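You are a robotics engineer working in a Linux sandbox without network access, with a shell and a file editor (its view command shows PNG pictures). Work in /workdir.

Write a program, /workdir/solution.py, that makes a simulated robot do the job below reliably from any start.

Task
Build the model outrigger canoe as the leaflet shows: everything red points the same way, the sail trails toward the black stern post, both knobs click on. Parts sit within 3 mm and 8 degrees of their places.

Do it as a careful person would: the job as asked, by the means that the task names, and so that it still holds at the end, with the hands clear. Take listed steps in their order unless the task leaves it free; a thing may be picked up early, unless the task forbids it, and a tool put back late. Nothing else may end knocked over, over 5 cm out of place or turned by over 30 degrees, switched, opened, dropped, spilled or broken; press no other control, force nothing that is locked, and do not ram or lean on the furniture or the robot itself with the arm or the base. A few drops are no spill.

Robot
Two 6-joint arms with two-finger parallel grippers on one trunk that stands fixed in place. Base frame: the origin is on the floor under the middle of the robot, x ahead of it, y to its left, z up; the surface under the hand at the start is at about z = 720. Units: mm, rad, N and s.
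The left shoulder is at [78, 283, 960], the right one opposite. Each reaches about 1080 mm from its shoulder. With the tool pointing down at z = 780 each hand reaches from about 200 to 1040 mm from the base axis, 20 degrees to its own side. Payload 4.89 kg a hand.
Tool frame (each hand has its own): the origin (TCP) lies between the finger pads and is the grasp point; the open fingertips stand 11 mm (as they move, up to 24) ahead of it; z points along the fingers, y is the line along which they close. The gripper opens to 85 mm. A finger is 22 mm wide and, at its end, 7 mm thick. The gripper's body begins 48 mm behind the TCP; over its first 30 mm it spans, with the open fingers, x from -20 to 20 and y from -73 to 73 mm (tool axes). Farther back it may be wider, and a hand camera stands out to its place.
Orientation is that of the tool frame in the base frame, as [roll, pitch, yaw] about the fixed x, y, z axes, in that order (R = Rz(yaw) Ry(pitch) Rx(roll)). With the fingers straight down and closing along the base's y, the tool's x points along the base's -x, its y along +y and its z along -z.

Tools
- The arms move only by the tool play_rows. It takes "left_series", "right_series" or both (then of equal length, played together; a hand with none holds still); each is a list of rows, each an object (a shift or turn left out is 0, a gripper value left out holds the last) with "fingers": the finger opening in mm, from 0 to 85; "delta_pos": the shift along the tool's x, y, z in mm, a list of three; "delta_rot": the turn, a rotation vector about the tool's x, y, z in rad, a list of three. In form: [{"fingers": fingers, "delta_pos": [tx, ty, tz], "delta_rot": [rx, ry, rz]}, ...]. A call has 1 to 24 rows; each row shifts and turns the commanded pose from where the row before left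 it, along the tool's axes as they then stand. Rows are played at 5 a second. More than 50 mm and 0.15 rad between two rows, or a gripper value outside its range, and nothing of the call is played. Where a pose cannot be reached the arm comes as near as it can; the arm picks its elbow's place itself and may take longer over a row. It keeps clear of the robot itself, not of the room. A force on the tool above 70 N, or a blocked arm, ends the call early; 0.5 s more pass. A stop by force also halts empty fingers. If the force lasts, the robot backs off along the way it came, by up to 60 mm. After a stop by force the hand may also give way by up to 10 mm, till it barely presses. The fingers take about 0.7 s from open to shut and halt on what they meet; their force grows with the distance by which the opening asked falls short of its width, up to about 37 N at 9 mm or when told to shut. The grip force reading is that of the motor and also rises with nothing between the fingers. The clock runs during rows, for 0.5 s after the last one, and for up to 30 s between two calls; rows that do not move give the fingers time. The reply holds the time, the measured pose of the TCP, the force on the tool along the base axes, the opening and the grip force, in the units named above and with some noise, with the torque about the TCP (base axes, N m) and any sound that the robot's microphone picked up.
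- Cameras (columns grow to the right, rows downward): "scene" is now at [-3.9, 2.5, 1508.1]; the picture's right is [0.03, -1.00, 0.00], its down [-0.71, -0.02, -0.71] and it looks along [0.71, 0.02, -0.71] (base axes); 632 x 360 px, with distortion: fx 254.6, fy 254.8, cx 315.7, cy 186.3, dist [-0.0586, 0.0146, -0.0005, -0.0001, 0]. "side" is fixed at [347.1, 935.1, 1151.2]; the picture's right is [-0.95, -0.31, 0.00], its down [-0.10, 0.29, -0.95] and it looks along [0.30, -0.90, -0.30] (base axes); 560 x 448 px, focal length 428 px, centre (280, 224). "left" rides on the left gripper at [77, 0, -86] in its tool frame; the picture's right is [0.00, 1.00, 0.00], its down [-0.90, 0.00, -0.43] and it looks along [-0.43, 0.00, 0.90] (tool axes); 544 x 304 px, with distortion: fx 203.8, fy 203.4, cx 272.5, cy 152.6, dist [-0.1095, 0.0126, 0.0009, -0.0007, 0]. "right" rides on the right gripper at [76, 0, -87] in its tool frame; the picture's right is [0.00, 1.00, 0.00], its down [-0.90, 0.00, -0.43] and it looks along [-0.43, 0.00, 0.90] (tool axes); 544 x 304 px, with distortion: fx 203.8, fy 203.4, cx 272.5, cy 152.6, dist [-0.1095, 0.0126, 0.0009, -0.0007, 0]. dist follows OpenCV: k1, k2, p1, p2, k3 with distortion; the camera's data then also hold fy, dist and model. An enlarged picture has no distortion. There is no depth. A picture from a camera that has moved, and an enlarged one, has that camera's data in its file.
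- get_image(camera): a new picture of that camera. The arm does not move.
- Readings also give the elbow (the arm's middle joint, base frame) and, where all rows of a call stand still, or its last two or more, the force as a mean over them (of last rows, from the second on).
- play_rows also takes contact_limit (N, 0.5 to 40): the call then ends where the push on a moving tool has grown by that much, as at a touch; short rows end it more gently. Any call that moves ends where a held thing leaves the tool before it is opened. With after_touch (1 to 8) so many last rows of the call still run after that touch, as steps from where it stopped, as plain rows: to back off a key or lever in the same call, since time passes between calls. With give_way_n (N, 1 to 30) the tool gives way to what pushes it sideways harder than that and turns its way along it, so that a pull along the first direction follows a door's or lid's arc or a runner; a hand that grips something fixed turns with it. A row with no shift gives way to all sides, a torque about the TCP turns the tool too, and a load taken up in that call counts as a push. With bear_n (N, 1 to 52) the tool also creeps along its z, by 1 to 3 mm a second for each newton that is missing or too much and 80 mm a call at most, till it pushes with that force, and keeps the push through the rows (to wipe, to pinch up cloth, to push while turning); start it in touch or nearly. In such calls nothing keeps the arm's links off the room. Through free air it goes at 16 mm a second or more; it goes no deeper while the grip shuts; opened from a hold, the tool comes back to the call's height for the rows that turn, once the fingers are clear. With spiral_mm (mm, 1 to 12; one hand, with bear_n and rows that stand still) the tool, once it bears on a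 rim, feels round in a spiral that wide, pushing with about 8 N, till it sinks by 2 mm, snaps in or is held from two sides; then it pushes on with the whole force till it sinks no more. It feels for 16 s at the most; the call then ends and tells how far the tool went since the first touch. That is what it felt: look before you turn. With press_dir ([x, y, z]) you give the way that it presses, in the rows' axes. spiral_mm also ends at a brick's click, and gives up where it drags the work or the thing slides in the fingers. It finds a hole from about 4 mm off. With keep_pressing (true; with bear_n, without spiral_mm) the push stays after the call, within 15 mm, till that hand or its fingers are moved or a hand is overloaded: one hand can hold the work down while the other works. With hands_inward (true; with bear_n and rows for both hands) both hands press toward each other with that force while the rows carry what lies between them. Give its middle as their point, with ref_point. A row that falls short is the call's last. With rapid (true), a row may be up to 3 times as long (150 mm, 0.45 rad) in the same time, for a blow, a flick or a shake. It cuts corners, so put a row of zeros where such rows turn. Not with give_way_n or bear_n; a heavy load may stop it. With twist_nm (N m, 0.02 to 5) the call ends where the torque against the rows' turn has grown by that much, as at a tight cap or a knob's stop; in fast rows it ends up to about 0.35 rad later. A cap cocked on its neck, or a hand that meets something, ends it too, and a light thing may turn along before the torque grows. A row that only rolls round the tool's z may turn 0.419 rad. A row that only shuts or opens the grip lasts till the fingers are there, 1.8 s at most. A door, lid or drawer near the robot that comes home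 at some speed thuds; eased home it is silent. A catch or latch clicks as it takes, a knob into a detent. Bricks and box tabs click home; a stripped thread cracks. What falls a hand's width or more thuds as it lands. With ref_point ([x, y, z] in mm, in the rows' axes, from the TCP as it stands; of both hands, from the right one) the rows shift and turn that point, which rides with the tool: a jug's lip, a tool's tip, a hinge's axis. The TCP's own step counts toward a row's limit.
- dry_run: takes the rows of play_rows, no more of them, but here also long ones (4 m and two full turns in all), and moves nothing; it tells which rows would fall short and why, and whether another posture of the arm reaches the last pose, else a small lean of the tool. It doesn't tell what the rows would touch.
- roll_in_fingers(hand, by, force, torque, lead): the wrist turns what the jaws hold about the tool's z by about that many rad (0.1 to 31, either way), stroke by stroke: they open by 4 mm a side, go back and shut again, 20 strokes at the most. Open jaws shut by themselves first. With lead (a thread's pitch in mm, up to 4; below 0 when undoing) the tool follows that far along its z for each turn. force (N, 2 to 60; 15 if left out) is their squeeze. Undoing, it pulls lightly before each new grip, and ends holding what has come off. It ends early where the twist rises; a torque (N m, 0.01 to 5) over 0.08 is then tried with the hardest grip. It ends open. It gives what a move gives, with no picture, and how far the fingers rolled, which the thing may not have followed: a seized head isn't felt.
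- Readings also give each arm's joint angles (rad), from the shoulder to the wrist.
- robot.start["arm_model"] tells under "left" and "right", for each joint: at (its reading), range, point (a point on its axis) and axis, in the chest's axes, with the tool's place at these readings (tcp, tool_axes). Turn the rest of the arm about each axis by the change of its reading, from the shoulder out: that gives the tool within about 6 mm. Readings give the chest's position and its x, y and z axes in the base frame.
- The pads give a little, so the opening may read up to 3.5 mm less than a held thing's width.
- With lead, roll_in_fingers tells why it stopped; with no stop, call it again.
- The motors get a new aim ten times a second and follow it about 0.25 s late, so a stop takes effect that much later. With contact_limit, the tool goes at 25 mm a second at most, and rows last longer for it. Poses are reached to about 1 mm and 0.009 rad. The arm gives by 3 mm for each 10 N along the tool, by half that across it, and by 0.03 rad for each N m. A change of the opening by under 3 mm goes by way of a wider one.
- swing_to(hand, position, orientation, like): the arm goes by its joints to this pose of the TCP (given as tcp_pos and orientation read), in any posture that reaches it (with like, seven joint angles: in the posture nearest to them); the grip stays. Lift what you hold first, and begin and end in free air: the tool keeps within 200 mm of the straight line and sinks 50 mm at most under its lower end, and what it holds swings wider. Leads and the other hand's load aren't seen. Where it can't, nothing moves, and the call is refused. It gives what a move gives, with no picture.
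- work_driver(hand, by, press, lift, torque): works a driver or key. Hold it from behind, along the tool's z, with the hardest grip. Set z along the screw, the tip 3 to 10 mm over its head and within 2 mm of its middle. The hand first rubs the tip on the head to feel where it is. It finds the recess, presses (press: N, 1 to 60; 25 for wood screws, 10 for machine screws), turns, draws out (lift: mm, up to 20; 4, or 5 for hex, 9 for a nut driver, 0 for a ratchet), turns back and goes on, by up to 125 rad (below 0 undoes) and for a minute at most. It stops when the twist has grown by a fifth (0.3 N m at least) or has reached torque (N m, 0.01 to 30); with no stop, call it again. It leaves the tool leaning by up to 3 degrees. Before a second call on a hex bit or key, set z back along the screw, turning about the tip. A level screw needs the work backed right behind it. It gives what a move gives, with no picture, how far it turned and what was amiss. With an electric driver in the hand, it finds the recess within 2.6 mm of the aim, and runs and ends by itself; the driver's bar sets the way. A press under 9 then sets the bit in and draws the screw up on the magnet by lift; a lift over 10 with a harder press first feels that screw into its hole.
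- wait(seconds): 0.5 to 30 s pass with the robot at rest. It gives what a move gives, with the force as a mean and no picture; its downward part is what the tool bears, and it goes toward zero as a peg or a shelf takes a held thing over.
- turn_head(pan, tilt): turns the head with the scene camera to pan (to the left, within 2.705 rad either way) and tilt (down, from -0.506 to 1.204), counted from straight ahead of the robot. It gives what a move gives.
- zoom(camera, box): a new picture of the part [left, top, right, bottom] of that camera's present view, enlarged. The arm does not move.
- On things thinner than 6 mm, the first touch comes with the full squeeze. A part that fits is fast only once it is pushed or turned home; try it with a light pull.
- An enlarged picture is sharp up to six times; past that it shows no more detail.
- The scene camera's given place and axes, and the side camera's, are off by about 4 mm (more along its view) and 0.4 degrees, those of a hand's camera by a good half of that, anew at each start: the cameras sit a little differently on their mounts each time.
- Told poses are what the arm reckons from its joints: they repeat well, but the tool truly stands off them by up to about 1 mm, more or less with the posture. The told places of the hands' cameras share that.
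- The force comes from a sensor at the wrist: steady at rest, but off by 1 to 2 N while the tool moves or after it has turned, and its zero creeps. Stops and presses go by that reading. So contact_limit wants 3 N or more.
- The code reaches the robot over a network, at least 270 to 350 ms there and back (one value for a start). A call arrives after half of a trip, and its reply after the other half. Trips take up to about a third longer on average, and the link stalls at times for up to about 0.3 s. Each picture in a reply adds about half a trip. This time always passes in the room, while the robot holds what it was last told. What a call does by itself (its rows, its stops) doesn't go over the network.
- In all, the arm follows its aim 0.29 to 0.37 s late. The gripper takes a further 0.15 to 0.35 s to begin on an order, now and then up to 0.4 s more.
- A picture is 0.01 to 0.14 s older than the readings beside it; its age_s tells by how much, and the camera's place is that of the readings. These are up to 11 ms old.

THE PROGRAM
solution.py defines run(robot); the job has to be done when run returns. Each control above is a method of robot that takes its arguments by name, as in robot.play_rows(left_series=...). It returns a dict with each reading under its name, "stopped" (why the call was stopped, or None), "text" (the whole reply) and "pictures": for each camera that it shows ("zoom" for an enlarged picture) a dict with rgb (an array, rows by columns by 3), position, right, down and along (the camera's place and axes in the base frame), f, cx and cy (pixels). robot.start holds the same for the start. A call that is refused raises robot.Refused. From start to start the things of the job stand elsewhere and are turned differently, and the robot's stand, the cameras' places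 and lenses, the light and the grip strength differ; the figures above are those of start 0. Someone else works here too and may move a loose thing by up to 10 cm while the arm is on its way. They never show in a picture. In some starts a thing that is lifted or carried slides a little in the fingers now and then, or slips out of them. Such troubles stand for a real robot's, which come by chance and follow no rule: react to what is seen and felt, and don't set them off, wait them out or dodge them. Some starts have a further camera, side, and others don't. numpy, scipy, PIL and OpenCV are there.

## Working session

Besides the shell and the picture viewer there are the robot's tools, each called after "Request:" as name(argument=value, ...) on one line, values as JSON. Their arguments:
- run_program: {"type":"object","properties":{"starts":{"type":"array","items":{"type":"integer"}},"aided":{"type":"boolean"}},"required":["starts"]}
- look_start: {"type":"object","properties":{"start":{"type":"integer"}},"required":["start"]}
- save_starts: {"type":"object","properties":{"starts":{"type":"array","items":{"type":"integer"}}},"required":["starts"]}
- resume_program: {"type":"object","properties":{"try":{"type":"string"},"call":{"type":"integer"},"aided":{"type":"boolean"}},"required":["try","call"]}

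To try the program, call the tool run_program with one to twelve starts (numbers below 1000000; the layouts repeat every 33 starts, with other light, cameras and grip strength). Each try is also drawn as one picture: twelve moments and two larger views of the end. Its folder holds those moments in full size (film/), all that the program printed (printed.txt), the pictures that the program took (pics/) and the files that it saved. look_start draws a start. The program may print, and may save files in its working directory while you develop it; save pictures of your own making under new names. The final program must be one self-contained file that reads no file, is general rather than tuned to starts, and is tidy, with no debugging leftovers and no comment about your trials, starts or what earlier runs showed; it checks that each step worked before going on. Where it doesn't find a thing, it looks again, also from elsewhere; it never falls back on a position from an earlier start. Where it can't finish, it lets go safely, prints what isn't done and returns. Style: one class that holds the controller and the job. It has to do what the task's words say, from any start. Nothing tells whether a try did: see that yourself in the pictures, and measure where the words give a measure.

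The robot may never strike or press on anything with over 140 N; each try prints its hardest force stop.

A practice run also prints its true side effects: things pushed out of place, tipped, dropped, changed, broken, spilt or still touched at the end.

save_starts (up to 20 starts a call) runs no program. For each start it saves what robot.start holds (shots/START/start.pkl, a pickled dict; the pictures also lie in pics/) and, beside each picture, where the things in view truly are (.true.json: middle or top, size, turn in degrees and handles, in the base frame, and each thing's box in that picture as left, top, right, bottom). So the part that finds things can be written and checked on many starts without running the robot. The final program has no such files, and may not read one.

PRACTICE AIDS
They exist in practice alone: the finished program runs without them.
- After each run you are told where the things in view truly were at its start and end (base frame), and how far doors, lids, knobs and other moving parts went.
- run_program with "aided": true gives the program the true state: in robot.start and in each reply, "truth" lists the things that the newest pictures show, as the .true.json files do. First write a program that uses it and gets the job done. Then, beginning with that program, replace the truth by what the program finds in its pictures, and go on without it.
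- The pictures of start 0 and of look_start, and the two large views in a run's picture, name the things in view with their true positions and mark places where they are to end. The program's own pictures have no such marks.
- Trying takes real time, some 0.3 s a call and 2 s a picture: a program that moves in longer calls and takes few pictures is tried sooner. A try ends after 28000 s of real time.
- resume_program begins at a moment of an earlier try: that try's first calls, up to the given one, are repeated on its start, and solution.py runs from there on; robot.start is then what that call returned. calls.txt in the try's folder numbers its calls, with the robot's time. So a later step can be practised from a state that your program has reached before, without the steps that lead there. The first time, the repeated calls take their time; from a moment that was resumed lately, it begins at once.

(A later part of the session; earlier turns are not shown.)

```bash
cd /workdir && cat src/21_find.py
```

```text
    @staticmethod
    def told_pose(picture):
        return axes_frame(picture["position"], np.array(picture["down"]), np.array(picture["along"]))

    def look(self, camera, points, margin=1.15, detail=2.8):
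        """An enlarged view from this camera that takes in these points, at up to detail pixels a mm."""
        lens = self.lenses[camera]
        pose = self.tool(camera) @ self.mount[camera] if camera in SIDE else self.told_pose(lens) @ self.trim
        local = apply(inv(pose), points)
        flat = np.clip(local[:, :2] / np.maximum(local[:, 2:], 10), (-1.2, -0.8), (1.2, 0.8))
        (k1, k2), square = lens.get("dist", (0, 0))[:2], (flat ** 2).sum(1, keepdims=True)
        pixels = flat * (1 + k1 * square + k2 * square ** 2) * lens["f"] + (lens["cx"], lens["cy"])
        size = np.array(lens["rgb"].shape[1::-1])
        share = max(*np.ptp(pixels, axis=0) / size * margin, lens["f"] / norm(local.mean(0)) / detail)
        half = size / 2 * np.clip(share, 1 / 6, 0.85)
        middle = np.clip((pixels.min(0) + pixels.max(0)) / 2, half, size - half)
        reply = self.robot.zoom(camera=camera, box=np.r_[middle - half, middle + half].round(1).tolist())
        view = self.make_view(reply["pictures"]["zoom"], pose)
        for hand in SIDE:
            if hand == camera or norm(self.tool(hand)[:3, 3] - pose[:3, 3]) < 300:
                view.blinds.append((finger_shape(self.opening(hand)), self.tool(hand)))
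        return view

    def calibrate(self, hand):
        """Finds how the hand's camera truly sits, from its view of the fingers."""
        self.travel(hand, axes_frame((470, 220 * SIDE[hand], self.table + 270), Y, np.array([-0.2, 0, -1])))
        for width in (80, 60, 70):
            self.set_fingers(hand, width)
            fingers, tool = finger_shape(self.opening(hand)), self.tool(hand)
            view = self.look(hand, apply(tool, corners_of(fingers[:2])), 1.05, 6)
            view.blinds = []
            found = self.fit([view], fingers[:2], tool, [2.5] * 3 + [0.003] * 3, [(fingers[2:], tool)], view.pose)
            if found.support > 0.6:
                self.mount[hand] = inv(found.pose) @ view.pose
                return
        raise RuntimeError(f"the {hand} camera does not show the fingers")

    # ------------------------------------------------------------ finding things

    def votes(self, view):
        """How much each pixel looks pale, red, brown and dark, against the table around it."""
        if view.votes is None:
            distance = norm(self.on_level(view, view.size / 2, self.table)[0] - view.pose[:3, 3])
            shrink = np.clip(distance / view.f / 4, 0.03, 0.6)
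            small = cv2.resize(view.tint, None, fx=shrink, fy=shrink, interpolation=cv2.INTER_AREA)
            light = small[small[..., 0] >= np.percentile(small[..., 0], 80) - 1.5]
            usual = np.r_[np.median(light[:, 0]), np.percentile(light[:, 1:], 35, axis=0)]
            plain = (abs(small - usual)[..., 1:] < (0.45, 0.25)).all(2) & (small[..., 0] > usual[0] - 1.1)
            nearest = ndimage.distance_transform_edt(~plain, return_distances=False, return_indices=True)
            gain = np.array([40, 120, 120], np.float32)
            ground = np.clip(small[tuple(nearest)] * gain + 128, 0, 255).astype(np.uint8)
            ground = cv2.medianBlur(np.pad(ground, ((12, 12), (12, 12), (0, 0)), "symmetric"), 25)[12:-12, 12:-12]
            ground = cv2.resize((ground - np.float32(127.5)) / gain, tuple(view.size))
            ground[..., 0] = np.maximum(ground[..., 0], usual[0] - 0.3)
            light, yellow, red = cv2.split(cv2.GaussianBlur(view.tint - ground, (0, 0), 0.8))

            def ramp(value, low, high):
                return np.clip((value - low) / (high - low), 0, 1)

            ruddy, scarlet = ramp(red - 0.3 * yellow, 0.12, 0.22), ramp(red - 0.4 * yellow, 0.62, 0.85)
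            pale = ramp(yellow, 0.09, 0.22) * (1 - ruddy)
            view.votes = cv2.merge([pale, scarlet, ruddy - scarlet, ramp(-light, 0.6, 1.2) * (1 - ruddy - pale)])
        return view.votes

    def cover(self, view, shape, pose):
        """Pixels spread over a shape as this view shows it, their depths and colours, and its area."""
        drawn = self.project(view, apply(pose, corners_of(shape)))
        pixels = np.stack(np.meshgrid(*np.linspace(drawn.min(0), drawn.max(0), 40).T), 2).reshape(-1, 2)
        depth, colour, _ = self.trace(view, pixels, [(shape, pose)])
        own = colour != TABLE
        area = np.prod(np.ptp(drawn, axis=0) / 39 / view.f) * (depth[own] ** 2).sum()
        return pixels[own], depth[own], colour[own], area

    def propose(self, view, shape, pose, turns, place, known=False):
        """Turns and slides a shape over a place, to where the colours suit it; (merit, pose), best first."""
        votes = self.votes(view)
        if view.known is not known:
            view.known = known
            view.merits = 1.2 * votes + 0.6 * votes[..., :3].sum(2, keepdims=True) + 0.3 * votes[..., 3:] - 0.8
            view.merits[known] = view.merits[[0, -1]] = view.merits[:, [0, -1]] = -0.05
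        pixels, depth, colour, area = self.cover(view, shape, pose)
        few = self.random.permutation(len(pixels))[:int(700 / np.sqrt(len(turns) + 8))]
        points = view.pose[:3, 3] + self.rays(view, pixels[few]) * depth[few, None]
        pivot, layers = frame(apply(pose, middle_of(shape))), np.minimum(colour[few], DARK) - 1
        target, results = self.project(view, place), [(0.0, pose)]
        for turn in turns if len(few) else ():
            change = pivot @ frame(turn=Z * turn) @ inv(pivot)
            turned = apply(change, points)
            drawn = self.project(view, turned)
            columns, rows = (np.clip(along + (aim + 0.5 - along[:, None]), 0, size - 1).astype(int)
                             for along, aim, size in zip(drawn.T, target, view.size))
            merits = view.merits[rows, columns, layers].mean(1)
            anchor = turned[merits.argmax()]
            shift = self.on_level(view, target, anchor[2])[0] - anchor
            results.append((merits.max() * area, frame(shift) @ change @ pose))
        return sorted(results, key=lambda result: -result[0])

    def check(self, view, shape, pose, spread, others, pivot=None):
        """Fits a shape, and adds how much of it is in sight and how well edges and colours agree."""
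        found = self.fit([view], shape, pose, spread, others, pivot)
        found.seen, found.belief = 0.0, 0.0
        pixels, depth, colour, _ = self.cover(view, shape, found.pose)
        shown = (((pixels > 0) & (pixels < view.size - 1)).all(1)
                 & (self.trace(view, pixels, [*others, *view.blinds])[0] > depth - 1))
        if found.count and shown.any():
            column, row = np.rint(pixels[shown]).astype(int).T
            votes, colour = self.votes(view)[row, column], colour[shown]
            agreement = min(1.0, 0.3 + 1.4 * votes[np.arange(len(votes)), np.minimum(colour, DARK) - 1].mean())
            if (colour == RED).sum() > 3:
                agreement *= min(1.0, 0.5 + 1.5 * votes[colour == RED, 1:3].sum(1).mean())
            agreement *= max(0.5, 1 - 4 * (votes[:, 1] * (colour == PALE)).mean())
            found.seen, found.belief = shown.mean(), found.support * agreement
        return found

    def check_lying(self, view, kind, pose, others):
        """Checks a part on its support; the float also end for end."""
        middle = frame(apply(pose, middle_of(kind.shape)))
        fits = [self.check(view, kind.shape, middle @ spin @ inv(middle) @ pose, (2.5, 2.5, 0.3, 0.008, 0.008, 0.05), others)
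                for spin in spins(2 if kind.name == "float" else 1)]
        return max(fits, key=lambda found: found.belief)

    def is_vacant(self, kind, pose):
        """Whether nothing known stands where this part would."""
        balls = part_balls(kind.name)
        cores = apply(pose, np.r_[balls[:, :3], [middle_of(kind.shape)]])[:, None]
        inside = gap_to_bodies(cores, [2], self.bodies(), np.ones(len(cores))) < 0
        return inside.mean() < 0.35 and not inside[-1]

    def ground_under(self, point):
        """The height of the table, stand or block under a point."""
        for name, slab in (("hull", HULL[1]), ("block", BLOCK[0])):
            if name in self.fixtures:
                local = apply(inv(self.fixtures[name]), point)[:2]
                if (local > slab.low[:2]).all() and (local < slab.high[:2]).all():
                    return self.table + slab.high[2]
        return self.table

    def blobs(self, view, mask, least):
        """The thickest places of the patches in a mask that cover over least mm2, largest first."""
        count, labels, stats, _ = cv2.connectedComponentsWithStats(mask.astype(np.uint8))
        thickness = cv2.distanceTransform(np.pad(mask, 1).astype(np.uint8), cv2.DIST_L2, 3)[1:-1, 1:-1]
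        cores = np.reshape(ndimage.maximum_position(thickness, labels, range(count)), (-1, 2))[1:, ::-1]
        places = self.on_level(view, cores, self.table + 12)
        areas = stats[1:, 4] * (norm(places - view.pose[:3, 3], axis=1) / view.f) ** 2
        return [places[i] for i in np.argsort(-areas) if areas[i] > least]

    def explained(self, view):
        """The pixels that show a known thing or lie outside the work area."""
        rows, columns = np.mgrid[1:view.size[1]:3, 1:view.size[0]:3]
        pixels = np.c_[columns.ravel(), rows.ravel()].astype(float)
        colour = self.trace(view, pixels, self.bodies() + self.keep_out() + view.blinds)[1]
        spots = apply(inv(self.fixtures["hull"]), self.on_level(view, pixels, self.table))[:, :2]
        outside = ((spots < WORK_AREA[0]) | (spots > WORK_AREA[1])).any(1)
        mask = (outside | (colour != TABLE)).reshape(rows.shape).astype(np.uint8)
        bare = (~outside & (colour == DARK)).reshape(rows.shape).astype(np.uint8)
        return [cv2.resize(layer, tuple(view.size)) for layer in (mask - bare, mask)]

    def discover(self, view, names):
        """Adds parts of these kinds for the coloured patches that nothing known accounts for."""
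        votes, tried, masks = self.votes(view), [], None
        scale = view.f / norm(self.on_level(view, view.size / 2, self.table)[0] - view.pose[:3, 3])
        brush = np.ones((2 * int(1.5 * scale) + 3,) * 2, np.uint8)
        coloured, dark = (cv2.morphologyEx((layer > 0.5).astype(np.uint8), cv2.MORPH_OPEN, brush[1:-1, 1:-1]) > 0
                          for layer in (votes[..., :3].sum(2), votes[..., 3] * ("stern post" in names)))
        for _ in range(14):
            masks = masks or [cv2.dilate(mask, brush) > 0 for mask in self.explained(view)]
            places = [place for place in self.blobs(view, (coloured & ~masks[0]) | (dark & ~masks[1]), 50)
                      if all(norm(place - other) > 8 for other in tried)]
            if not places:
                return
            tried.append(places[0])
            part = self.identify(view, names, places[0], masks[0] | (dark & masks[1]))
            if part:
                self.loose.append(part)
                masks = None

    def identify(self, view, names, place, known):
        """The part of one of these kinds that lies at a place, if any fits."""
        ground, guesses = frame((*place[:2], self.ground_under(place))), []
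        for kind in (KINDS[name] for name in names):
            count = 24 + int(np.ptp(corners_of(kind.shape), axis=0).max() / 6)
            for number, rest in enumerate(kind.rests):
                turns = np.arange(1 if len(kind.same) > 2 and abs(rest[2, 2]) > 0.9 else count) * 2 * np.pi / count
                likely = 1 if number < kind.usual else 0.8
                for _, pose in self.propose(view, kind.shape, ground @ rest, turns, place, known)[:min(len(turns), 3)]:
                    merit, pose = self.propose(view, kind.shape, pose, np.array([-2, 0, 2]) / count, place, known)[0]
                    guesses.append((merit * likely, kind, pose))
        guesses.sort(key=lambda guess: -guess[0])
        best, part, tried = 0, None, []
        for merit, kind, pose in guesses:
            if merit > max(0.6 * guesses[0][0], 40) and tried.count(kind.name) < 3:
                tried.append(kind.name)
                found = self.check_lying(view, kind, pose, self.bodies())
                if found.belief > max(0.45, best / merit) and found.seen > 0.6 and self.is_vacant(kind, found.pose):
                    best = found.belief * merit
                    part = SimpleNamespace(kind=kind, pose=found.pose, belief=found.belief * found.seen)
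        return part

    def missing(self):
        """The kinds of which fewer parts are known for sure than the kit has."""
        sure = [part for part in self.loose if part.belief > SURE]
        known = [part.kind.name for part in (*sure, *self.built.values(), self.held) if part]
        return [name for name, kind in KINDS.items() if known.count(name) < kind.count]

    def forget(self, part):
        self.loose = [other for other in self.loose if other is not part]

    def observe(self, view):
        """Brings what is known about the things in this view up to date."""
        for name, pose in list(self.fixtures.items()):
            if name != "hull":
                found = self.fit([view], FIXTURES[name], pose, (3, 3, 0.1, 1e-3, 1e-3, 0.01), self.bodies(name))
                if found.support > 0.5 and found.count > 120:
                    self.fixtures[name] = found.pose
        doubtful = []
        for part in sorted(self.loose, key=lambda part: part.belief):
            found = self.check_lying(view, part.kind, part.pose, self.bodies(part))
            if found.seen > 0.45 and found.belief > 0.36:
                part.pose, part.belief = found.pose, max(part.belief, found.belief * found.seen)
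                if found.seen > 0.75 and part.belief < SURE + 0.05:
                    self.forget(part)
                    doubtful.append(part)
            elif found.seen > 0.45 and found.belief < 0.27:
                self.forget(part)
        for name, place in IN_BLOCK:
            if "block" in self.fixtures and name in self.missing():
                found = self.check_lying(view, KINDS[name], self.fixtures["block"] @ frame(place), self.bodies())
                if found.seen > 0.6 and found.belief > 0.36 and self.is_vacant(KINDS[name], frame(Z * 6) @ found.pose):
                    self.loose.append(SimpleNamespace(kind=KINDS[name], pose=found.pose, belief=found.belief + 0.1))
        built = [part.kind.name for part in self.built.values()]
        alike = [name for name in ("float", "boom", "seat", "strut", "knob", "prow board")
                 if built.count(name) < KINDS[name].count]
        self.discover(view, sorted({*alike, *self.missing()}))
        self.loose += [part for part in doubtful if self.is_vacant(part.kind, frame(Z * 3) @ part.pose)]

    def find_fixture(self, view, name, shape, places, turns):
        """Looks for a large thing over these places; tells whether it was found."""
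        guesses = []
        for place in places:
            pose = frame((*place[:2], self.table)) @ frame(-middle_of(shape) * (1, 1, 0))
            for _, pose in self.propose(view, shape, pose, turns, place)[:3]:
                for _ in range(2):
                    merit, pose = self.propose(view, shape, pose, (-0.06, 0, 0.06), place)[0]
                guesses.append((merit, pose))
        fits = [self.check(view, shape, pose, (7, 7, 0.1, 1e-3, 1e-3, 0.06), self.bodies(name))
                for _, pose in sorted(guesses, key=lambda guess: -guess[0])[:3]]
        best = max(fits, key=lambda found: found.belief * found.seen, default=None)
        if best is None or best.belief < 0.35:
            return False
        self.move_fixture(name, best.pose)
        return True

    def sweep_fixture(self, view, name, spots):
        """Looks for a large thing by its edges alone, around these spots beside the hull."""
        fits = [self.fit([view], FIXTURES[name], self.fixtures["hull"] @ frame((x, y, 0)),
                         (14, 14, 0.1, 1e-3, 1e-3, 0.04), self.bodies(name)) for x, y in spots]
        self.fixtures[name] = max(fits, key=lambda found: found.support).pose

    def move_fixture(self, name, pose):
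        if name == "hull":
            for part in self.built.values():
                part.pose = pose @ inv(self.fixtures[name]) @ part.pose
        self.fixtures[name] = pose

    def overview(self):
        """Finds the hull, the parts block, the leaflet and the rack with the head's camera."""
        for hand in SIDE:
            self.park(hand)
        all_round = np.arange(36) * np.pi / 18
        for pan in (0.0, 0.3, -0.3):
            self.state = self.robot.turn_head(pan=pan, tilt=0.8)
            self.lenses["scene"] = self.robot.get_image(camera="scene")["pictures"]["scene"]
            field = [(600, 600, self.table), (600, -650, self.table), (1100, 0, self.table + 250)]
            view = self.look("scene", apply(frame(turn=Z * pan), field), 1.0)
            votes = self.votes(view)
            brush = np.ones((7, 7), np.uint8)
            brown, dark = ([place for place in self.blobs(
                view, cv2.morphologyEx((layer > 0.5).astype(np.uint8), cv2.MORPH_OPEN, brush), 1500)
                if 400 < place[0] < 1200] for layer in (votes[..., 1] + votes[..., 2], votes[..., 1:].sum(2)))
            if self.find_fixture(view, "hull", HULL, brown[:4], all_round):
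                break
        else:
            raise RuntimeError("the hull is not to be seen")
        hull = self.fixtures["hull"]
        upright = [solid(piece.colour, piece.points + place) for name, place in IN_BLOCK[:3]
                   if name in self.missing() for piece in SHAPES[name]]
        beside = [place for place in dark if norm(place - hull[:3, 3]) > 180]
        self.find_fixture(view, "block", BLOCK + upright, beside[:5] + [apply(hull, (-320, -40, 0))], all_round)
        off_bow = [place for place in beside if apply(inv(hull), place)[0] > 0][:3]
        if not self.find_fixture(view, "rack", RACK, off_bow, turn_of(hull)[2] + np.linspace(-0.3, 0.3, 5)):
            self.sweep_fixture(view, "rack", product((465, 515, 565), (-95, -45, 5)))
        self.sweep_fixture(view, "leaflet", product((-50, 0, 50), (90, 135, 180)))

    def look_round(self):
        self.overview()
        self.survey()

    def survey(self):
        """Looks the whole table over with the head's camera."""
        for ys, x in product(((-130, 400), (-400, -60)), (-280, 30, 340)):
            corners = list(product((x - 260, x + 260), ys, [0]))
            self.observe(self.look("scene", apply(self.fixtures["hull"], corners), 1.0))

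    def peer(self, point, distance, hands=SIDE, without=None):
        """Brings a hand's camera to where it has a clear view of a point; tells which hand."""
        ways = [(0, 0), *product((0.25, 0.5, 0.75, 1.0), np.arange(12) * np.pi / 6)]
        slants = np.array([slant for slant, _ in ways])
        outward = np.array([(np.sin(s) * np.cos(a), np.sin(s) * np.sin(a), np.cos(s)) for s, a in ways])
        steps = np.arange(30, distance, 8)
        open_view = gap_to_bodies(point + outward[:, None] * steps[:, None], np.ones(len(steps)),
                                  self.bodies(without), np.full(len(ways), float(ROOMY)))
        cameras = np.array([axes_frame(point + way * distance * far, Y, -way) @ spin @ frame(turn=X * -0.12)
                            for way in outward for far in (1, 1.4) for spin in spins(12)])
        demerits = np.repeat(4 * slants + 0.5 * (ROOMY - open_view), 24) + np.tile(np.repeat((0, 2), 12), len(ways))
        choices = []
        for hand in hands:
            tools = cameras @ inv(self.mount[hand])
            joints, good = joints_for(hand, tools)
            good[good] = self.room(hand, joints[good], self.load_balls(hand)) >= ROOMY
            effort = 0.6 * norm((joints - self.joints(hand)) * JOINT_COST, axis=1)
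            effort += norm(point - arm_root(hand)) / 50 + self.random.uniform(0, 0.5, len(tools))
            choices += [(demerits[i] + effort[i], hand, tools[i]) for i in np.flatnonzero(good)]
        if not choices:
            raise RuntimeError("no camera can be brought to look there")
        _, hand, tool = min(choices, key=lambda choice: choice[0])
        self.park(OTHER[hand])
        self.travel(hand, tool)
        return hand

    def inspect(self, point, radius, without=None):
        """Takes a close look at the table around a point."""
        hand = self.peer(point, 110 + radius, without=without)
        self.observe(self.look(hand, [point + radius * spin[:3, 0] for spin in spins(12)], 1.0))

    def measure_hull(self):
        """Measures the hull from close by, and corrects the head's camera and its findings by that."""
        for _ in range(3):
            rough = self.fixtures["hull"]
            hand = self.peer(apply(rough, (0, -45, DECK)), 230)
            view = self.look(hand, apply(rough, corners_of(HULL)), 1.05)
            found = self.check(view, HULL, rough, (8, 8, 0.1, 1e-4, 1e-4, 0.02), self.bodies("hull"))
            if found.belief > 0.4:
                break
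        else:
            raise RuntimeError("the hull cannot be measured")
        change, head = found.pose @ inv(rough), self.told_pose(self.lenses["scene"])
        self.trim = inv(head) @ change @ head @ self.trim
        self.fixtures = {name: change @ pose for name, pose in self.fixtures.items()}
        for part in self.loose:
            part.pose = change @ part.pose

    def measure_table(self, hand):
        """Finds the table's height by a light touch of the fingertips at a free spot."""
        tip = fingertip(0) - 0.7
        spots = [frame((x, y, 0)) for y in (-260, -330) for x in (0, 80, -80, 160, -160)]
        tools = np.array([axes_frame((self.fixtures["hull"] @ spot)[:3, 3] + Z * tip, Y, -Z) for spot in spots])
        gaps = gap_to_bodies(tools[:, None, :3, 3], [50], self.bodies(), np.full(len(tools), float(ROOMY)))
        tool = tools[gaps.argmax()]
        self.set_fingers(hand, 0)
        self.travel(hand, frame(Z * 60) @ tool)
        self.glide(hand, frame(Z * 12) @ tool)
        if not self.feel(hand, frame(Z * -15) @ tool, 1.0, 4):
            raise RuntimeError("the table is not where it is seen")
        rise = self.tool(hand)[2, 3] - tip - self.table
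        self.table += rise
        self.fixtures = {name: frame(Z * rise) @ pose for name, pose in self.fixtures.items()}
        for part in self.loose:
            part.pose = frame(Z * rise) @ part.pose
        self.glide(hand, frame(Z * 60) @ tool)

    def search(self, name):
        """Looks for a part with the hands' cameras, first where the head's camera cannot see."""
        spots = apply(self.fixtures["hull"], list(product(*map(range, *WORK_AREA, (30, 30)), [8])))
        eye = np.array(self.lenses["scene"]["position"])
        sight = spots[:, None] + unit(eye - spots)[:, None] * np.arange(0, 380, 8)[:, None]
        hidden = gap_to_bodies(sight, np.full(sight.shape[1], 8), self.bodies(), np.ones(len(spots))) < 0
        taken = gap_to_bodies(sight[:, :1], [7], [(LEAFLET, self.fixtures["leaflet"])], np.ones(len(spots))) < 0
        promise = np.where(hidden, 1.0, 0.03) * ~taken
        promise[[self.ground_under(spot) > self.table for spot in spots]] *= 0.2
        for part in self.loose:
            if part.belief <= SURE:
                promise[norm(spots - part.pose[:3, 3], axis=1) < 90] += 4 if part.kind.name == name else 1
        near = cdist(spots, spots) < 110
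        while name in self.missing() and (near @ promise).max() > 0.25:
            best = (near @ promise * ~taken).argmax()
            promise[near[best]] = 0
            try:
                self.inspect(spots[best], 130)
            except RuntimeError as trouble:
                print(f"while looking for the {name}: {trouble}")
```

```bash
cd /workdir && cat src/30_job.py; cat dev/dbg.py dev/t_job.py
```

```text
    # ------------------------------------------------------------ planning

    def place_of(self, number):
        return self.fixtures["hull"] @ frame(STEPS[number][1])

    def awkwardness(self, hand, part, poses, grips, widths, rise):
        """How awkward each grip is on the part at each of these poses, and the tool's pose for it.

        The hand must also be free to come and go along its fingers, and to rise with the part.
        """
        same = part.kind.same
        tools = np.array(poses)[:, None, None] @ (same @ grips[:, None])
        flat, openings = tools.reshape(-1, 4, 4), np.tile(np.repeat(widths, len(same)), len(poses))
        tilt = np.arccos(np.clip(-flat[:, 2, 2], -1, 1))
        gaps, strain = np.where(tilt < QUARTER + 0.05, ROOMY, -1.0), np.zeros(len(flat))
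        bodies = self.bodies(part) + self.keep_out()
        for (back, up), width in product(((0, 0), (BACK_OFF, 0), (0, rise), (BACK_OFF / 2, 0), (0, rise / 2)),
                                         set(widths)):
            live = np.flatnonzero((gaps > 0) & (openings == width))
            joints, good = joints_for(hand, frame(Z * up) @ flat[live] @ frame(-Z * back))
            gaps[live[~good]], live, joints = -1, live[good], joints[good]
            if len(live):
                margins = np.minimum(joints - JOINT_LOW, JOINT_HIGH - joints)
                strain[live] = np.maximum(strain[live], np.exp(-margins / 0.15).sum(1)
                                          + 0.03 * norm(joints - self.joints(hand), axis=1))
                centres, radii = self.arm_balls(hand, joints, hand_balls(opening_for(width)))
                low = (centres[..., 2] - radii).min(1) < self.table - 0.1
                gaps[live] = gap_to_bodies(centres, radii, bodies, np.where(low, -ROOMY, gaps[live]))
        costs = np.where(gaps > 0, tilt + tilt ** 2 + 3 * strain + 4 * np.exp(-abs(gaps) / 4), np.inf)
        costs = costs.reshape(tools.shape[:3])
        return costs.min(2), np.take_along_axis(tools, costs.argmin(2)[..., None, None, None], 2)[:, :, 0]

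    def stages(self, part):
        """Poses in which a part could be set down on a free spot in front of the stand."""
        kind, balls = part.kind, part_balls(part.kind.name)
        poses = np.array([self.fixtures["hull"] @ frame((x, -270, 0)) @ turn @ rest
                          for x in (0, -110, 110) for rest in kind.rests[:kind.usual]
                          for turn in spins(1 if len(kind.same) > 2 and abs(rest[2, 2]) > 0.9 else 8)])
        gaps = gap_to_bodies(carried(poses, balls), balls[:, 3] + 20, self.bodies(part), np.ones(len(poses)))
        return poses[gaps >= min(gaps.max(), 0)]

    def placing_costs(self, hand, part, number):
        grips = grips_of(part.kind.name)
        return 2 * grips.demerits + self.awkwardness(hand, part, [self.place_of(number)], grips.poses, grips.widths,
                                                     part.kind.depth + HOVER)[0][0]

    def best_stage(self, hand, part, number, poses, widths, costs):
        """Where, and with which of these grips, to set a part down so that it can be built in from there."""
        stages, grips = self.stages(part), grips_of(part.kind.name)
        onward = np.full(len(stages), 60.0)
        for taker in SIDE:
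            put = self.placing_costs(taker, part, number)
            best = np.argsort(put)[:40]
            take = self.awkwardness(taker, part, stages, grips.poses[best], grips.widths[best], LIFT)[0]
            onward = np.minimum(onward, (take + put[best]).min(1))
        total, tools = self.awkwardness(hand, part, stages, poses, widths, LIFT)
        total += costs + onward[:, None]
        stage, index = np.unravel_index(total.argmin(), total.shape)
        return SimpleNamespace(cost=total.min(), index=index, pose=stages[stage], tool=tools[stage, index])

    def best_meeting(self, hand, part, number, poses, widths, costs):
        """Where, and with which of these grips, to offer a part to the other hand, and how that takes it."""
        taker, grips = OTHER[hand], grips_of(part.kind.name)
        put = np.where(grips.plain, 0, 1) + self.placing_costs(taker, part, number)
        takes = np.argsort(put)[:40]
        middle = apply(self.fixtures["hull"], (0, -270, 110 + np.ptp(corners_of(part.kind.shape)[:, 2]) / 2))
        meetings = np.array([frame(middle * (1, 0, 1), X * roll) @ frame(turn=turn) @ frame(-middle_of(part.kind.shape))
                             for roll in (0, 0.39, 0.79, -0.39) for turn in Rotation.create_group("O").as_rotvec()])
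        lone = SimpleNamespace(kind=SimpleNamespace(same=np.eye(4)[None]))
        give, offers = self.awkwardness(hand, lone, meetings, poses, widths, 0)
        take, reaches = self.awkwardness(taker, lone, meetings, grips.poses[takes], grips.widths[takes], 0)
        gaps = np.zeros((len(poses), len(takes)))
        for (i, j), _ in np.ndenumerate(gaps):
            own, other = hand_balls(opening_for(widths[i])), hand_balls(opening_for(grips.widths[takes[j]]))
            gaps[i, j] = gap_to_balls(carried(poses[[i]], own), own[:, 3],
                                      apply(grips.poses[takes[j]], other[:, :3]), other[:, 3])[0]
        wrists = [SIDE[hand] * (tools[..., 1, 3] - TOOL_LENGTH * tools[..., 1, 2]) for tools in (offers, reaches)]
        total = ((give / 2 + costs)[:, :, None] + (take / 2 + put[takes])[:, None] + 12 * np.exp(-abs(gaps) / 8)
                 + np.where((gaps > 5) & (wrists[0][:, :, None] - wrists[1][:, None] > 200), 0, np.inf))
        meeting, index, j = np.unravel_index(total.argmin(), total.shape)
        return SimpleNamespace(cost=total.min(), index=index, tool=offers[meeting, index],
                               grip=grips.poses[takes[j]], width=grips.widths[takes[j]])

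    def routes(self, part, number):
        """Ways to pick a part up for a step, each with what is to be done with it next.

        Only if no plain way is good is it handed over, set down, or turned by the closing fingers.
        """
        grips, routes = grips_of(part.kind.name), []
        middle, balls = frame(apply(part.pose, middle_of(part.kind.shape))), part_balls(part.kind.name)
        off_middle = norm(grips.poses[:, :3, 3] + 15 * grips.poses[:, :3, 2] - middle_of(part.kind.shape), axis=1)
        for turn in (0, 0.2, -0.2, 0.4, -0.4):
            pose, widths = middle @ frame(turn=Z * turn) @ inv(middle) @ part.pose, grips.widths + 28 * abs(turn)
            if turn and (len(part.kind.same) > 2 or gap_to_bodies(
                    carried(pose[None], balls), balls[:, 3], self.bodies(part), np.ones(1))[0] < 0):
                continue
            takes = {hand: self.awkwardness(hand, part, [pose], grips.poses, widths, LIFT) for hand in SIDE}
            for change, planner in ((None, None), (self.hand_over, self.best_meeting), (self.set_down, self.best_stage)):
                for hand, ((costs,), (tools,)) in takes.items():
                    costs = costs + (np.where(off_middle < 20, DETOUR + 10 * abs(turn), np.inf) if turn else 0)
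                    best = np.argsort(costs + grips.demerits)[:30]
                    if not np.isfinite(costs[best[0]]):
                        continue
                    if change:
                        plan = planner(hand, part, number, grips.poses[best], grips.widths[best],
                                       (costs + grips.demerits)[best])
                        index, cost = best[plan.index], plan.cost + DETOUR
                    else:
                        costs += self.placing_costs(hand, part, number)
                        index, cost = costs.argmin(), costs.min()
                    if np.isfinite(cost):
                        routes.append(SimpleNamespace(cost=cost, part=part, hand=hand, change=change, tool=tools[index],
                                                      grip=grips.poses[index], width=grips.widths[index],
                                                      opening=opening_for(widths[index])))
                if any(route.cost < DETOUR + (12 if change else 4) for route in routes):
                    return routes
        return routes

    # ------------------------------------------------------------ handling

    def candidates(self, name):
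        """The parts of a kind that are best seen, as many as are still to be built."""
        wanted = KINDS[name].count - sum(part.kind.name == name for part in self.built.values())
        return sorted((part for part in self.loose if part.kind.name == name), key=lambda part: -part.belief)[:wanted]

    def find(self, name):
        """Makes sure that a part of this kind is known, looking ever more thoroughly."""
        for look in (self.look_round, lambda: self.search(name)):
            if not any(part.belief > SURE for part in self.candidates(name)):
                look()
        if not self.candidates(name):
            raise RuntimeError(f"no {name} is to be seen")

    def approach(self, number):
        """Brings a hand before a part for this step, and makes sure that it still lies there."""
        name = STEPS[number][0]
        for _ in range(6):
            self.find(name)
            routes = [route for part in self.candidates(name) for route in self.routes(part, number)]
            if not routes:
                raise RuntimeError(f"no grip reaches the {name}")
            route = min(routes, key=lambda route: route.cost + 20 * (route.part.belief <= SURE))
            hand, before = route.hand, route.part.pose
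            self.park(OTHER[hand])
            if abs(self.opening(hand) - route.opening) > 1.5:
                self.set_fingers(hand, route.opening)
            self.travel(hand, route.tool @ frame(-Z * BACK_OFF))
            around = apply(route.tool, [40 * spin[:3, 0] + 20 * Z for spin in spins(8)])
            self.observe(self.look(hand, np.r_[apply(before, corners_of(SHAPES[name])), around]))
            if any(part is route.part for part in self.loose):
                route.tool = route.part.pose @ inv(before) @ route.tool
                if norm(turn_of(inv(before) @ route.part.pose)) < 0.3 and self.is_clear(route):
                    return route
            elif not any(norm((part.pose - before)[:3, 3]) < 130 for part in self.candidates(name)):
                self.inspect(before[:3, 3], 150)
        raise RuntimeError(f"the {name} does not stay in its place")

    def is_clear(self, route):
        balls = hand_balls(route.opening)
        tools = np.array([route.tool @ frame(-Z * back) for back in (0, BACK_OFF / 2)])
        return gap_to_bodies(carried(tools, balls), balls[:, 3], self.bodies(route.part), np.ones(2)).min() > -1

    def is_firm(self, hold):
        return -4 < self.opening(hold.hand) - hold.width < 2.5

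    def holding(self):
        if not self.is_firm(self.held):
            raise RuntimeError(f"the {self.held.kind.name} has slipped")

    def grasp(self, hand, kind, tool, grip, width):
        """Moves in along the fingers and shuts them; gives the hold if the part is between them."""
        self.glide(hand, tool @ frame(-Z * (BACK_OFF - 8)))
        if not self.feel(hand, tool, 4, 8):
            opening = self.opening(hand)
            self.set_fingers(hand, max(width - SQUEEZE, 0))
            miss = inv(tool) @ self.tool(hand)
            hold = SimpleNamespace(hand=hand, kind=kind, width=width,
                                   grip=grip @ frame(miss[:3, 3] * (1, 0, 1), turn_of(miss) * Y))
            if self.is_firm(hold):
                return hold
            self.set_fingers(hand, min(opening, 85))
        self.glide(hand, tool @ frame(-Z * BACK_OFF), 8)
        raise RuntimeError(f"the fingers did not get hold of the {kind.name}")

    def pick(self, route):
        self.held = self.grasp(route.hand, route.part.kind, route.tool, route.grip, route.width)
        self.forget(route.part)
        if self.feel(route.hand, frame(Z * 22) @ route.tool, 5, 9):
            self.release()
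            raise RuntimeError(f"the {route.part.kind.name} does not come free")
        self.glide(route.hand, frame(Z * LIFT) @ route.tool)
        self.holding()

    def held_pose(self):
        return self.tool(self.held.hand) @ inv(self.held.grip)

    def measure_grip(self, view):
        """Finds how the part sits between the fingers; it takes clear signs to believe in a slide."""
        held, tool = self.held, self.tool(self.held.hand)
        pivot = tool @ frame(Z * (fingertip(held.width) - 5))
        stayed, slid = (self.fit([view], held.kind.shape, self.held_pose(), spread, self.bodies(), pivot)
                        for spread in ((1, 0.3, 0.5, 0.006, 0.012, 0.01), (3, 0.5, 3, 0.02, 0.12, 0.06)))
        found = slid if slid.support > stayed.support + 0.12 else stayed
        if found.support > 0.25:
            held.grip = inv(found.pose) @ tool
        return found

    def release(self):
        hand, width = self.held.hand, self.held.width
        self.set_fingers(hand, max(opening_for(width) - 2, self.opening(hand)))
        self.held = None
        self.glide(hand, self.aim[hand] @ frame(-Z * BACK_OFF), 8)

    def set_down(self, number):
        """Lays the held part on the table, where the next grip for its step will be easiest."""
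        held = self.held
        stage = self.best_stage(held.hand, held, number, held.grip[None], [held.width], 0)
        if not np.isfinite(stage.cost):
            raise RuntimeError(f"there is no room to set the {held.kind.name} down")
        self.travel(held.hand, frame(Z * LIFT) @ stage.tool)
        self.holding()
        self.glide(held.hand, frame(Z * 10) @ stage.tool)
        self.feel(held.hand, frame(Z * -1) @ stage.tool, 1.5, 4)
        self.loose.append(SimpleNamespace(kind=held.kind, pose=stage.pose, belief=1.0))
        self.release()

    def hand_over(self, number):
        """Passes the held part to the other hand, in a grip that can build it in."""
        held, taker = self.held, OTHER[self.held.hand]
        meeting = self.best_meeting(held.hand, held, number, held.grip[None], [held.width], 0)
        if not np.isfinite(meeting.cost):
            raise RuntimeError(f"the {held.kind.name} cannot be handed over")
        self.travel(held.hand, meeting.tool)
        self.set_fingers(taker, opening_for(meeting.width))
        self.travel(taker, self.held_pose() @ meeting.grip @ frame(-Z * BACK_OFF))
        self.holding()
        self.measure_grip(self.look(taker, apply(self.held_pose(), corners_of(held.kind.shape)), 1.4))
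        hold = self.grasp(taker, held.kind, self.held_pose() @ meeting.grip, meeting.grip, meeting.width)
        self.release()
        self.held = hold
        self.park(held.hand)

    def view_joint(self, hand, number, pose):
        """A view of a step's place and of its part, which is at this pose."""
        corners, place = corners_of(SHAPES[STEPS[number][0]]), self.place_of(number)
        near = self.tool(hand)[:3, 3]
        points = near + np.clip(np.r_[apply(pose, corners), apply(place, corners)] - near, -95, 95)
< truncated lines 249-279 >
...s)[:, :2], axis=1) < 1] *= 0.05
        return shifts[((cdist(shifts, shifts) < 0.85) @ chance).argmax()]

    def peck(self, number):
        """Lowers the held part, lifting and shifting it a little each time that it meets a rim."""
        held, hand, kind, misses = self.held, self.held.hand, self.held.kind, []
        while len(misses) < 14:
            self.holding()
            view = self.view_joint(hand, number, self.held_pose())
            place = self.measure_place(view, number)
            self.measure_grip(view)
            self.trace_peck(place)
            rise = (self.held_pose() - place)[2, 3]
            if misses:
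                if any(self.is_home(view, self.held_pose(), frame(Z * proud) @ place)
                       for proud in (0, 3 * (kind.name == "knob"))):
                    return
                if kind.name not in ("float", "boom", "seat") and abs(rise - kind.depth) < 6:
                    ray = (self.held_pose() - view.pose)[:3, 3]
                    on_rim = frame(0.7 * ray / ray[2] * (kind.depth - 0.7 - rise)) @ self.held_pose()
                    held.grip = inv(on_rim) @ self.tool(hand)
                if self.feel(hand, frame(Z * (4 + max(kind.depth - rise, 0))) @ self.aim[hand], 3, 7):
                    self.loose.append(SimpleNamespace(kind=kind, pose=self.held_pose(), belief=1.0))
                    self.release()
                    raise RuntimeError(f"the {kind.name} is jammed")
            home = place @ held.grip
            home = frame(self.next_try(home, misses)) @ home
            self.glide(hand, frame(Z * (kind.depth + 3.5)) @ home, 5)
            if not self.feel(hand, frame(Z * -11) @ home, 2, 12):
                self.glide(hand, frame(Z * (self.tool(hand) - home)[2, 3]) @ home)
            misses.append(self.tool(hand)[:3, 3])
        raise RuntimeError(f"the {kind.name} does not go home")

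    def click_on(self, hand, number):
        """Presses on a knob with shut fingers until it snaps."""
        top = apply(self.place_of(number), Z * 17)
        tool = axes_frame(top + Z * fingertip(0), self.aim[hand][:3, 1], -Z)
        self.set_fingers(hand, 0)
        self.glide(hand, frame(Z * 8) @ tool)
        for force in (25, 40):
            if "snap" not in self.heard:
                self.feel(hand, frame(Z * -0.7 * force) @ tool, 2, force)
        self.glide(hand, frame(Z * 30) @ tool)
        self.set_fingers(hand, 30)

    def insert(self, number):
        held, hand, kind = self.held, self.held.hand, self.held.kind
        costs, tools = self.awkwardness(hand, held, [self.place_of(number)], held.grip[None], [held.width],
                                        kind.depth + HOVER)
        turn = inv(self.place_of(number)) @ tools[0, 0] @ inv(held.grip)
        if not np.isfinite(costs[0, 0]):
            raise RuntimeError(f"the {kind.name} cannot be put in with this grip")
        self.travel(hand, frame(Z * (kind.depth + HOVER)) @ tools[0, 0])
        self.holding()
        self.feel(hand, frame(Z * (kind.depth + 10)) @ tools[0, 0], 5, 8)
        held.grip, self.heard = turn @ held.grip, ""
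        self.peck(number)
        self.built[number] = SimpleNamespace(kind=kind, pose=self.place_of(number))
        self.release()
        if kind.name == "knob" and "snap" not in self.heard:
            self.click_on(hand, number)
        self.verify(hand, number)

    def is_built(self, view, number):
        """Whether this view shows the step's part in its place."""
        part, place = self.built[number], self.measure_place(view, number)
        found = self.check(view, part.kind.shape, place, (1, 1, 1, 0.02, 0.02, 0.03), self.bodies(part), place)
        self.trace_verify(view, number, found, place)
        if found.belief > 0.28 and self.is_home(view, found.pose, place):
            part.pose = self.place_of(number) @ frame(turn=turn_of(inv(place) @ found.pose) * (part.kind.name in ("mast", "sail")))
            return True
        return False

    def verify(self, hand, number):
        """Looks at a part just put in, from elsewhere if in doubt; one that is off counts as loose again."""
        part = self.built[number]
        view = self.view_joint(hand, number, part.pose)
        if self.is_built(view, number):
            return
        hand = self.peer(apply(part.pose, middle_of(part.kind.shape)), 170, without=part)
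        view = self.look(hand, apply(part.pose, corners_of(part.kind.shape)), 1.3)
        if self.is_built(view, number):
            return
        del self.built[number]
        found = self.check(view, part.kind.shape, part.pose, (3, 3, 5, 0.05, 0.05, 0.15), self.bodies(), part.pose)
        if found.belief > 0.4:
            self.loose.append(SimpleNamespace(kind=part.kind, pose=found.pose, belief=1.0))
        raise RuntimeError(f"the {part.kind.name} is not in its place")

    # ------------------------------------------------------------ the job

    def prepare(self):
        self.look_round()
        for hand in SIDE:
            self.calibrate(hand)
        self.park("left")
        self.measure_table("right")
        self.measure_hull()
        for name in self.missing():
            self.search(name)

    def build(self, number):
        for _ in range(4):
            if not self.held:
                route = self.approach(number)
                self.pick(route)
                if route.change:
                    route.change(number)
            if self.held:
                return self.insert(number)
        raise RuntimeError(f"no grip on the {STEPS[number][0]} will do")

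    def free_spots(self, radius):
        """Spots on the table in front of the stand, the roomiest first."""
        spots = apply(self.fixtures["hull"], [(x, y, 0) for y in (-260, -330) for x in (0, 80, -80, 160, -160)])
        gaps = sum(gap_to_bodies(spots[:, None], [reach], self.bodies(), np.full(len(spots), float(ROOMY)))
                   for reach in (radius, radius / 2))
        return spots[np.argsort(-gaps, kind="stable")]

    def lay_aside(self):
        """Lowers whatever is still between the fingers to a free spot, however it hangs."""
        hand, balls = self.held.hand, part_balls(self.held.kind.name)
        spot = self.free_spots(min(norm(balls[:, :3], axis=1).max() + 40, 120))[0]
        lowest = min(apply(self.held_pose(), corners_of(self.held.kind.shape))[:, 2])
        tool = frame(spot - (*self.tool(hand)[:2, 3], lowest)) @ self.tool(hand)
        self.travel(hand, frame(Z * 60) @ tool)
        self.feel(hand, frame(Z * -20) @ tool, 3, 4)
        self.release()

    def recover(self, number):
        """Frees the hands after a step went wrong, and looks where its part has got to."""
        hand = self.busy
        spot = self.tool(hand)[:3, 3] * (1, 1, 0) + Z * (self.table + 20)
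        if self.held:
            hand = self.held.hand
            if self.opening(hand) < max(self.held.width - SQUEEZE, 0) + 1.5:
                self.held = None
            self.feel(hand, frame(Z * 40) @ self.aim[hand], 5, 9)
        if self.held and self.is_firm(self.held):
            self.set_down(number)
        else:
            if self.held:
                self.lay_aside()
                spot = self.tool(hand)[:3, 3] * (1, 1, 0) + Z * (self.table + 20)
            self.inspect(spot, 160)

    def complete(self, number):
        """Does one step of the leaflet, starting afresh after a mishap."""
        for attempt in range(7):
            try:
                if attempt:
                    self.recover(number)
                return self.build(number)
            except (RuntimeError, self.robot.Refused) as trouble:
                print(f"{STEPS[number][0]}: {trouble}")
                self.trace_trouble(trouble)
                if number in self.built:
                    return
        raise RuntimeError(f"gave up on the {STEPS[number][0]}")
# ================= debugging aids (development builds only)
import pickle, time, os, traceback
cv2.setNumThreads(1)
np.set_printoptions(suppress=True, precision=1, linewidth=200)
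NAMES = {'outrigger float': 'float', 'boom knob': 'knob', 'canoe seat': 'seat', 'canoe hull': 'hull', 'parts block': 'block', 'plug rack': 'rack'}
LOG = None
def log(*a):
    global LOG
    LOG = LOG or open('log.txt', 'w')
    print(*a, file=LOG, flush=True)

class Proxy:
    def __init__(s, robot):
        s.r, s.start, s.Refused, s.n = robot, robot.start, robot.Refused, 0
        s.truth = robot.start.get('truth') or []; s.truth0 = s.truth; s.t = 0; s.pic = None
    def __getattr__(s, name):
        def call(**kw):
            r = getattr(s.r, name)(**kw); s.n += 1
            s.t = r.get('time_s', s.t)
            if r.get('pictures'):
                s.pic = list(r['pictures'].values())[0]
                s.truth = r.get('truth') or []
            if r.get('stopped') and 'as much as was asked' not in r['stopped']: log(f'  [{s.n}] stopped:', r['stopped'])
            for k in r:
                if 'sound' in k or 'heard' in k or 'went' in k or 'microphone' in k: log(f'  [{s.n}]', k, r[k])
            if 'reach' in r.get('text', ''): log(f'  [{s.n}] TEXT', r['text'][:300])
            with open('texts.txt', 'a') as f: print(f'--- {s.n} {name}', {k: v for k, v in kw.items() if 'series' not in k}, '\n' + r.get('text', ''), file=f)
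            return r
        return call

class Debug(CanoeBuilder):
    def __init__(self, robot):
        super().__init__(Proxy(robot)); os.makedirs('v', exist_ok=True)
    def world(self):
        pack = lambda p: p and {k: (v.name if k == 'kind' else v) for k, v in vars(p).items()}
        return dict(state={k: v for k, v in self.state.items() if k != 'pictures'}, aim=dict(self.aim), mount=dict(self.mount), trim=self.trim, table=self.table,
                    fixtures=dict(self.fixtures), loose=[pack(p) for p in self.loose], built={k: pack(p) for k, p in self.built.items()}, held=pack(self.held),
                    lenses={c: {k: (v if k != 'rgb' else v.shape) for k, v in l.items()} for c, l in self.lenses.items()})
    def look(self, camera, *a):
        view = super().look(camera, *a)
        view.n = self.robot.n
        pic = {k: v for k, v in self.robot.pic.items() if k != 'rgb'}
        pickle.dump(dict(camera=camera, pic=pic, pose=view.pose, world=self.world(), truth=self.robot.truth, truth0=self.robot.truth0,
                         stack=[f.name for f in traceback.extract_stack()[-6:-1]]), open(f'v/{view.n:03d}.pkl', 'wb'))
        return view
    def error(self, name, shape, pose, truth):
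        c = apply(pose, middle_of(shape))
        d = [c - t['centre'] for t in truth if NAMES.get(t['name'], t['name']) == name]
        return min(d, key=norm) if d else None
    def report(self, tag, truth=None):
        truth = truth or self.robot.truth0
        log(f'[{self.robot.n}] t={self.robot.t:.0f} cpu={time.process_time():.0f}', tag, 'missing', self.missing())
        for name, pose in self.fixtures.items():
            log('   ', name, pose[:3, 3], np.degrees(turn_of(pose)), 'err', self.error(name, FIXTURES[name], pose, truth))
        for p in self.loose:
            log('   ', p.kind.name, apply(p.pose, middle_of(p.kind.shape)), 'up', p.pose[2, :3], 'b %.2f' % p.belief, 'err', self.error(p.kind.name, p.kind.shape, p.pose, truth))
    def at(self): return f'[{self.robot.n} t={self.robot.t:.0f} c={time.process_time():.0f}]'
    def diff(self, a, b, ref=None):
        "b relative to a: shift and turn in the hull's axes (or ref's)"
        R = (self.fixtures['hull'] if ref is None else ref)[:3, :3]
        return ('%s %s°' % ((np.round(R.T @ (b[:3, 3] - a[:3, 3]), 1) + 0).tolist(), (np.round(np.degrees(R.T @ turn_of(b @ inv(a))), 1) + 0).tolist())).replace(', ', ',')
    def force(self, hand): return np.round(self.fixtures['hull'][:3, :3].T @ self.state[hand + '_contact_force'], 1).tolist()
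    def pick(self, route):
        p = route.part
        log(self.at(), 'PICK', p.kind.name, route.hand, 'cost %.1f' % route.cost, route.change and route.change.__name__, 'w', route.width, 'tilt %.0f' % np.degrees(np.arccos(min(1, -route.tool[2, 2]))),
            'at', apply(p.pose, middle_of(p.kind.shape)), 'b %.2f' % p.belief, 'err', self.error(p.kind.name, p.kind.shape, p.pose, self.robot.truth))
        super().pick(route)
    def grasp(self, hand, kind, tool, grip, width):
        h = super().grasp(hand, kind, tool, grip, width)
        log(self.at(), '  grasped', hand, 'w', self.opening(hand), 'miss', self.diff(tool, self.tool(hand)), 'F', self.force(hand))
        return h
    def measure_grip(self, view):
        a = self.held_pose(); f = super().measure_grip(view); k = self.held.kind
        log(self.at(), ' hand', self.diff(a, self.held_pose(), self.tool(self.held.hand)), 's%.2f' % f.support, 'w', self.opening(self.held.hand), 'err', self.error(k.name, k.shape, self.held_pose(), self.robot.truth), self.note)
        self.note = ''
        return f
    note = ''
    def measure_place(self, view, number):
        a = self.place_of(number); p = super().measure_place(view, number)
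        self.note = '| hull %s s%.2f' % (self.diff(a, p).split(' ')[0], self.last.support)
        return p
    def trace_peck(self, place): log('      off', self.diff(place, self.held_pose()), 'F', self.force(self.held.hand))
    def trace_verify(self, view, number, f, place):
        p = self.built[number]
        log(self.at(), '  VERIFY', self.is_home(view, f.pose, place), self.diff(place, f.pose), 'b %.2f seen %.2f' % (f.belief, f.seen), 'goal-truth', self.error(p.kind.name, p.kind.shape, self.place_of(number), self.robot.truth), self.note)
    def trace_trouble(self, t): log(self.at(), 'TROUBLE', t, [f.name for f in traceback.extract_tb(t.__traceback__)][1:])
    def inspect(self, point, *a):
        super().inspect(point, *a); log(self.at(), 'inspected', np.round(point), 'missing', self.missing())
    def checkpoint(self, n):
        pickle.dump(self.world(), open(f'v/step{n}.w', 'wb')); log(self.at(), 'STEP', n, STEPS[n][0])
    def resume(self, path):
        w = pickle.load(open(path, 'rb'))
        unpack = lambda p: p and SimpleNamespace(**{k: (KINDS[v] if k == 'kind' else v) for k, v in p.items()})
        for k in ('aim', 'mount', 'trim', 'table', 'fixtures'): setattr(self, k, w[k])
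        self.loose = [unpack(p) for p in w['loose']]; self.built = {k: unpack(p) for k, p in w['built'].items()}; self.held = unpack(w['held'])
        self.lenses = {c: {k: (np.zeros(v, np.uint8) if k == 'rgb' else v) for k, v in l.items()} for c, l in w['lenses'].items()}
        self.state = w['state']
def run(robot):
    b = Debug(robot)
    try:
        b.prepare(); b.report('prepared'); log('table', b.table)
        for n in range(len(STEPS)):
            b.checkpoint(n); b.complete(n)
        for h in SIDE: b.park(h)
        print('done')
    except Exception:
        log(traceback.format_exc()); print(traceback.format_exc()[-300:])
```

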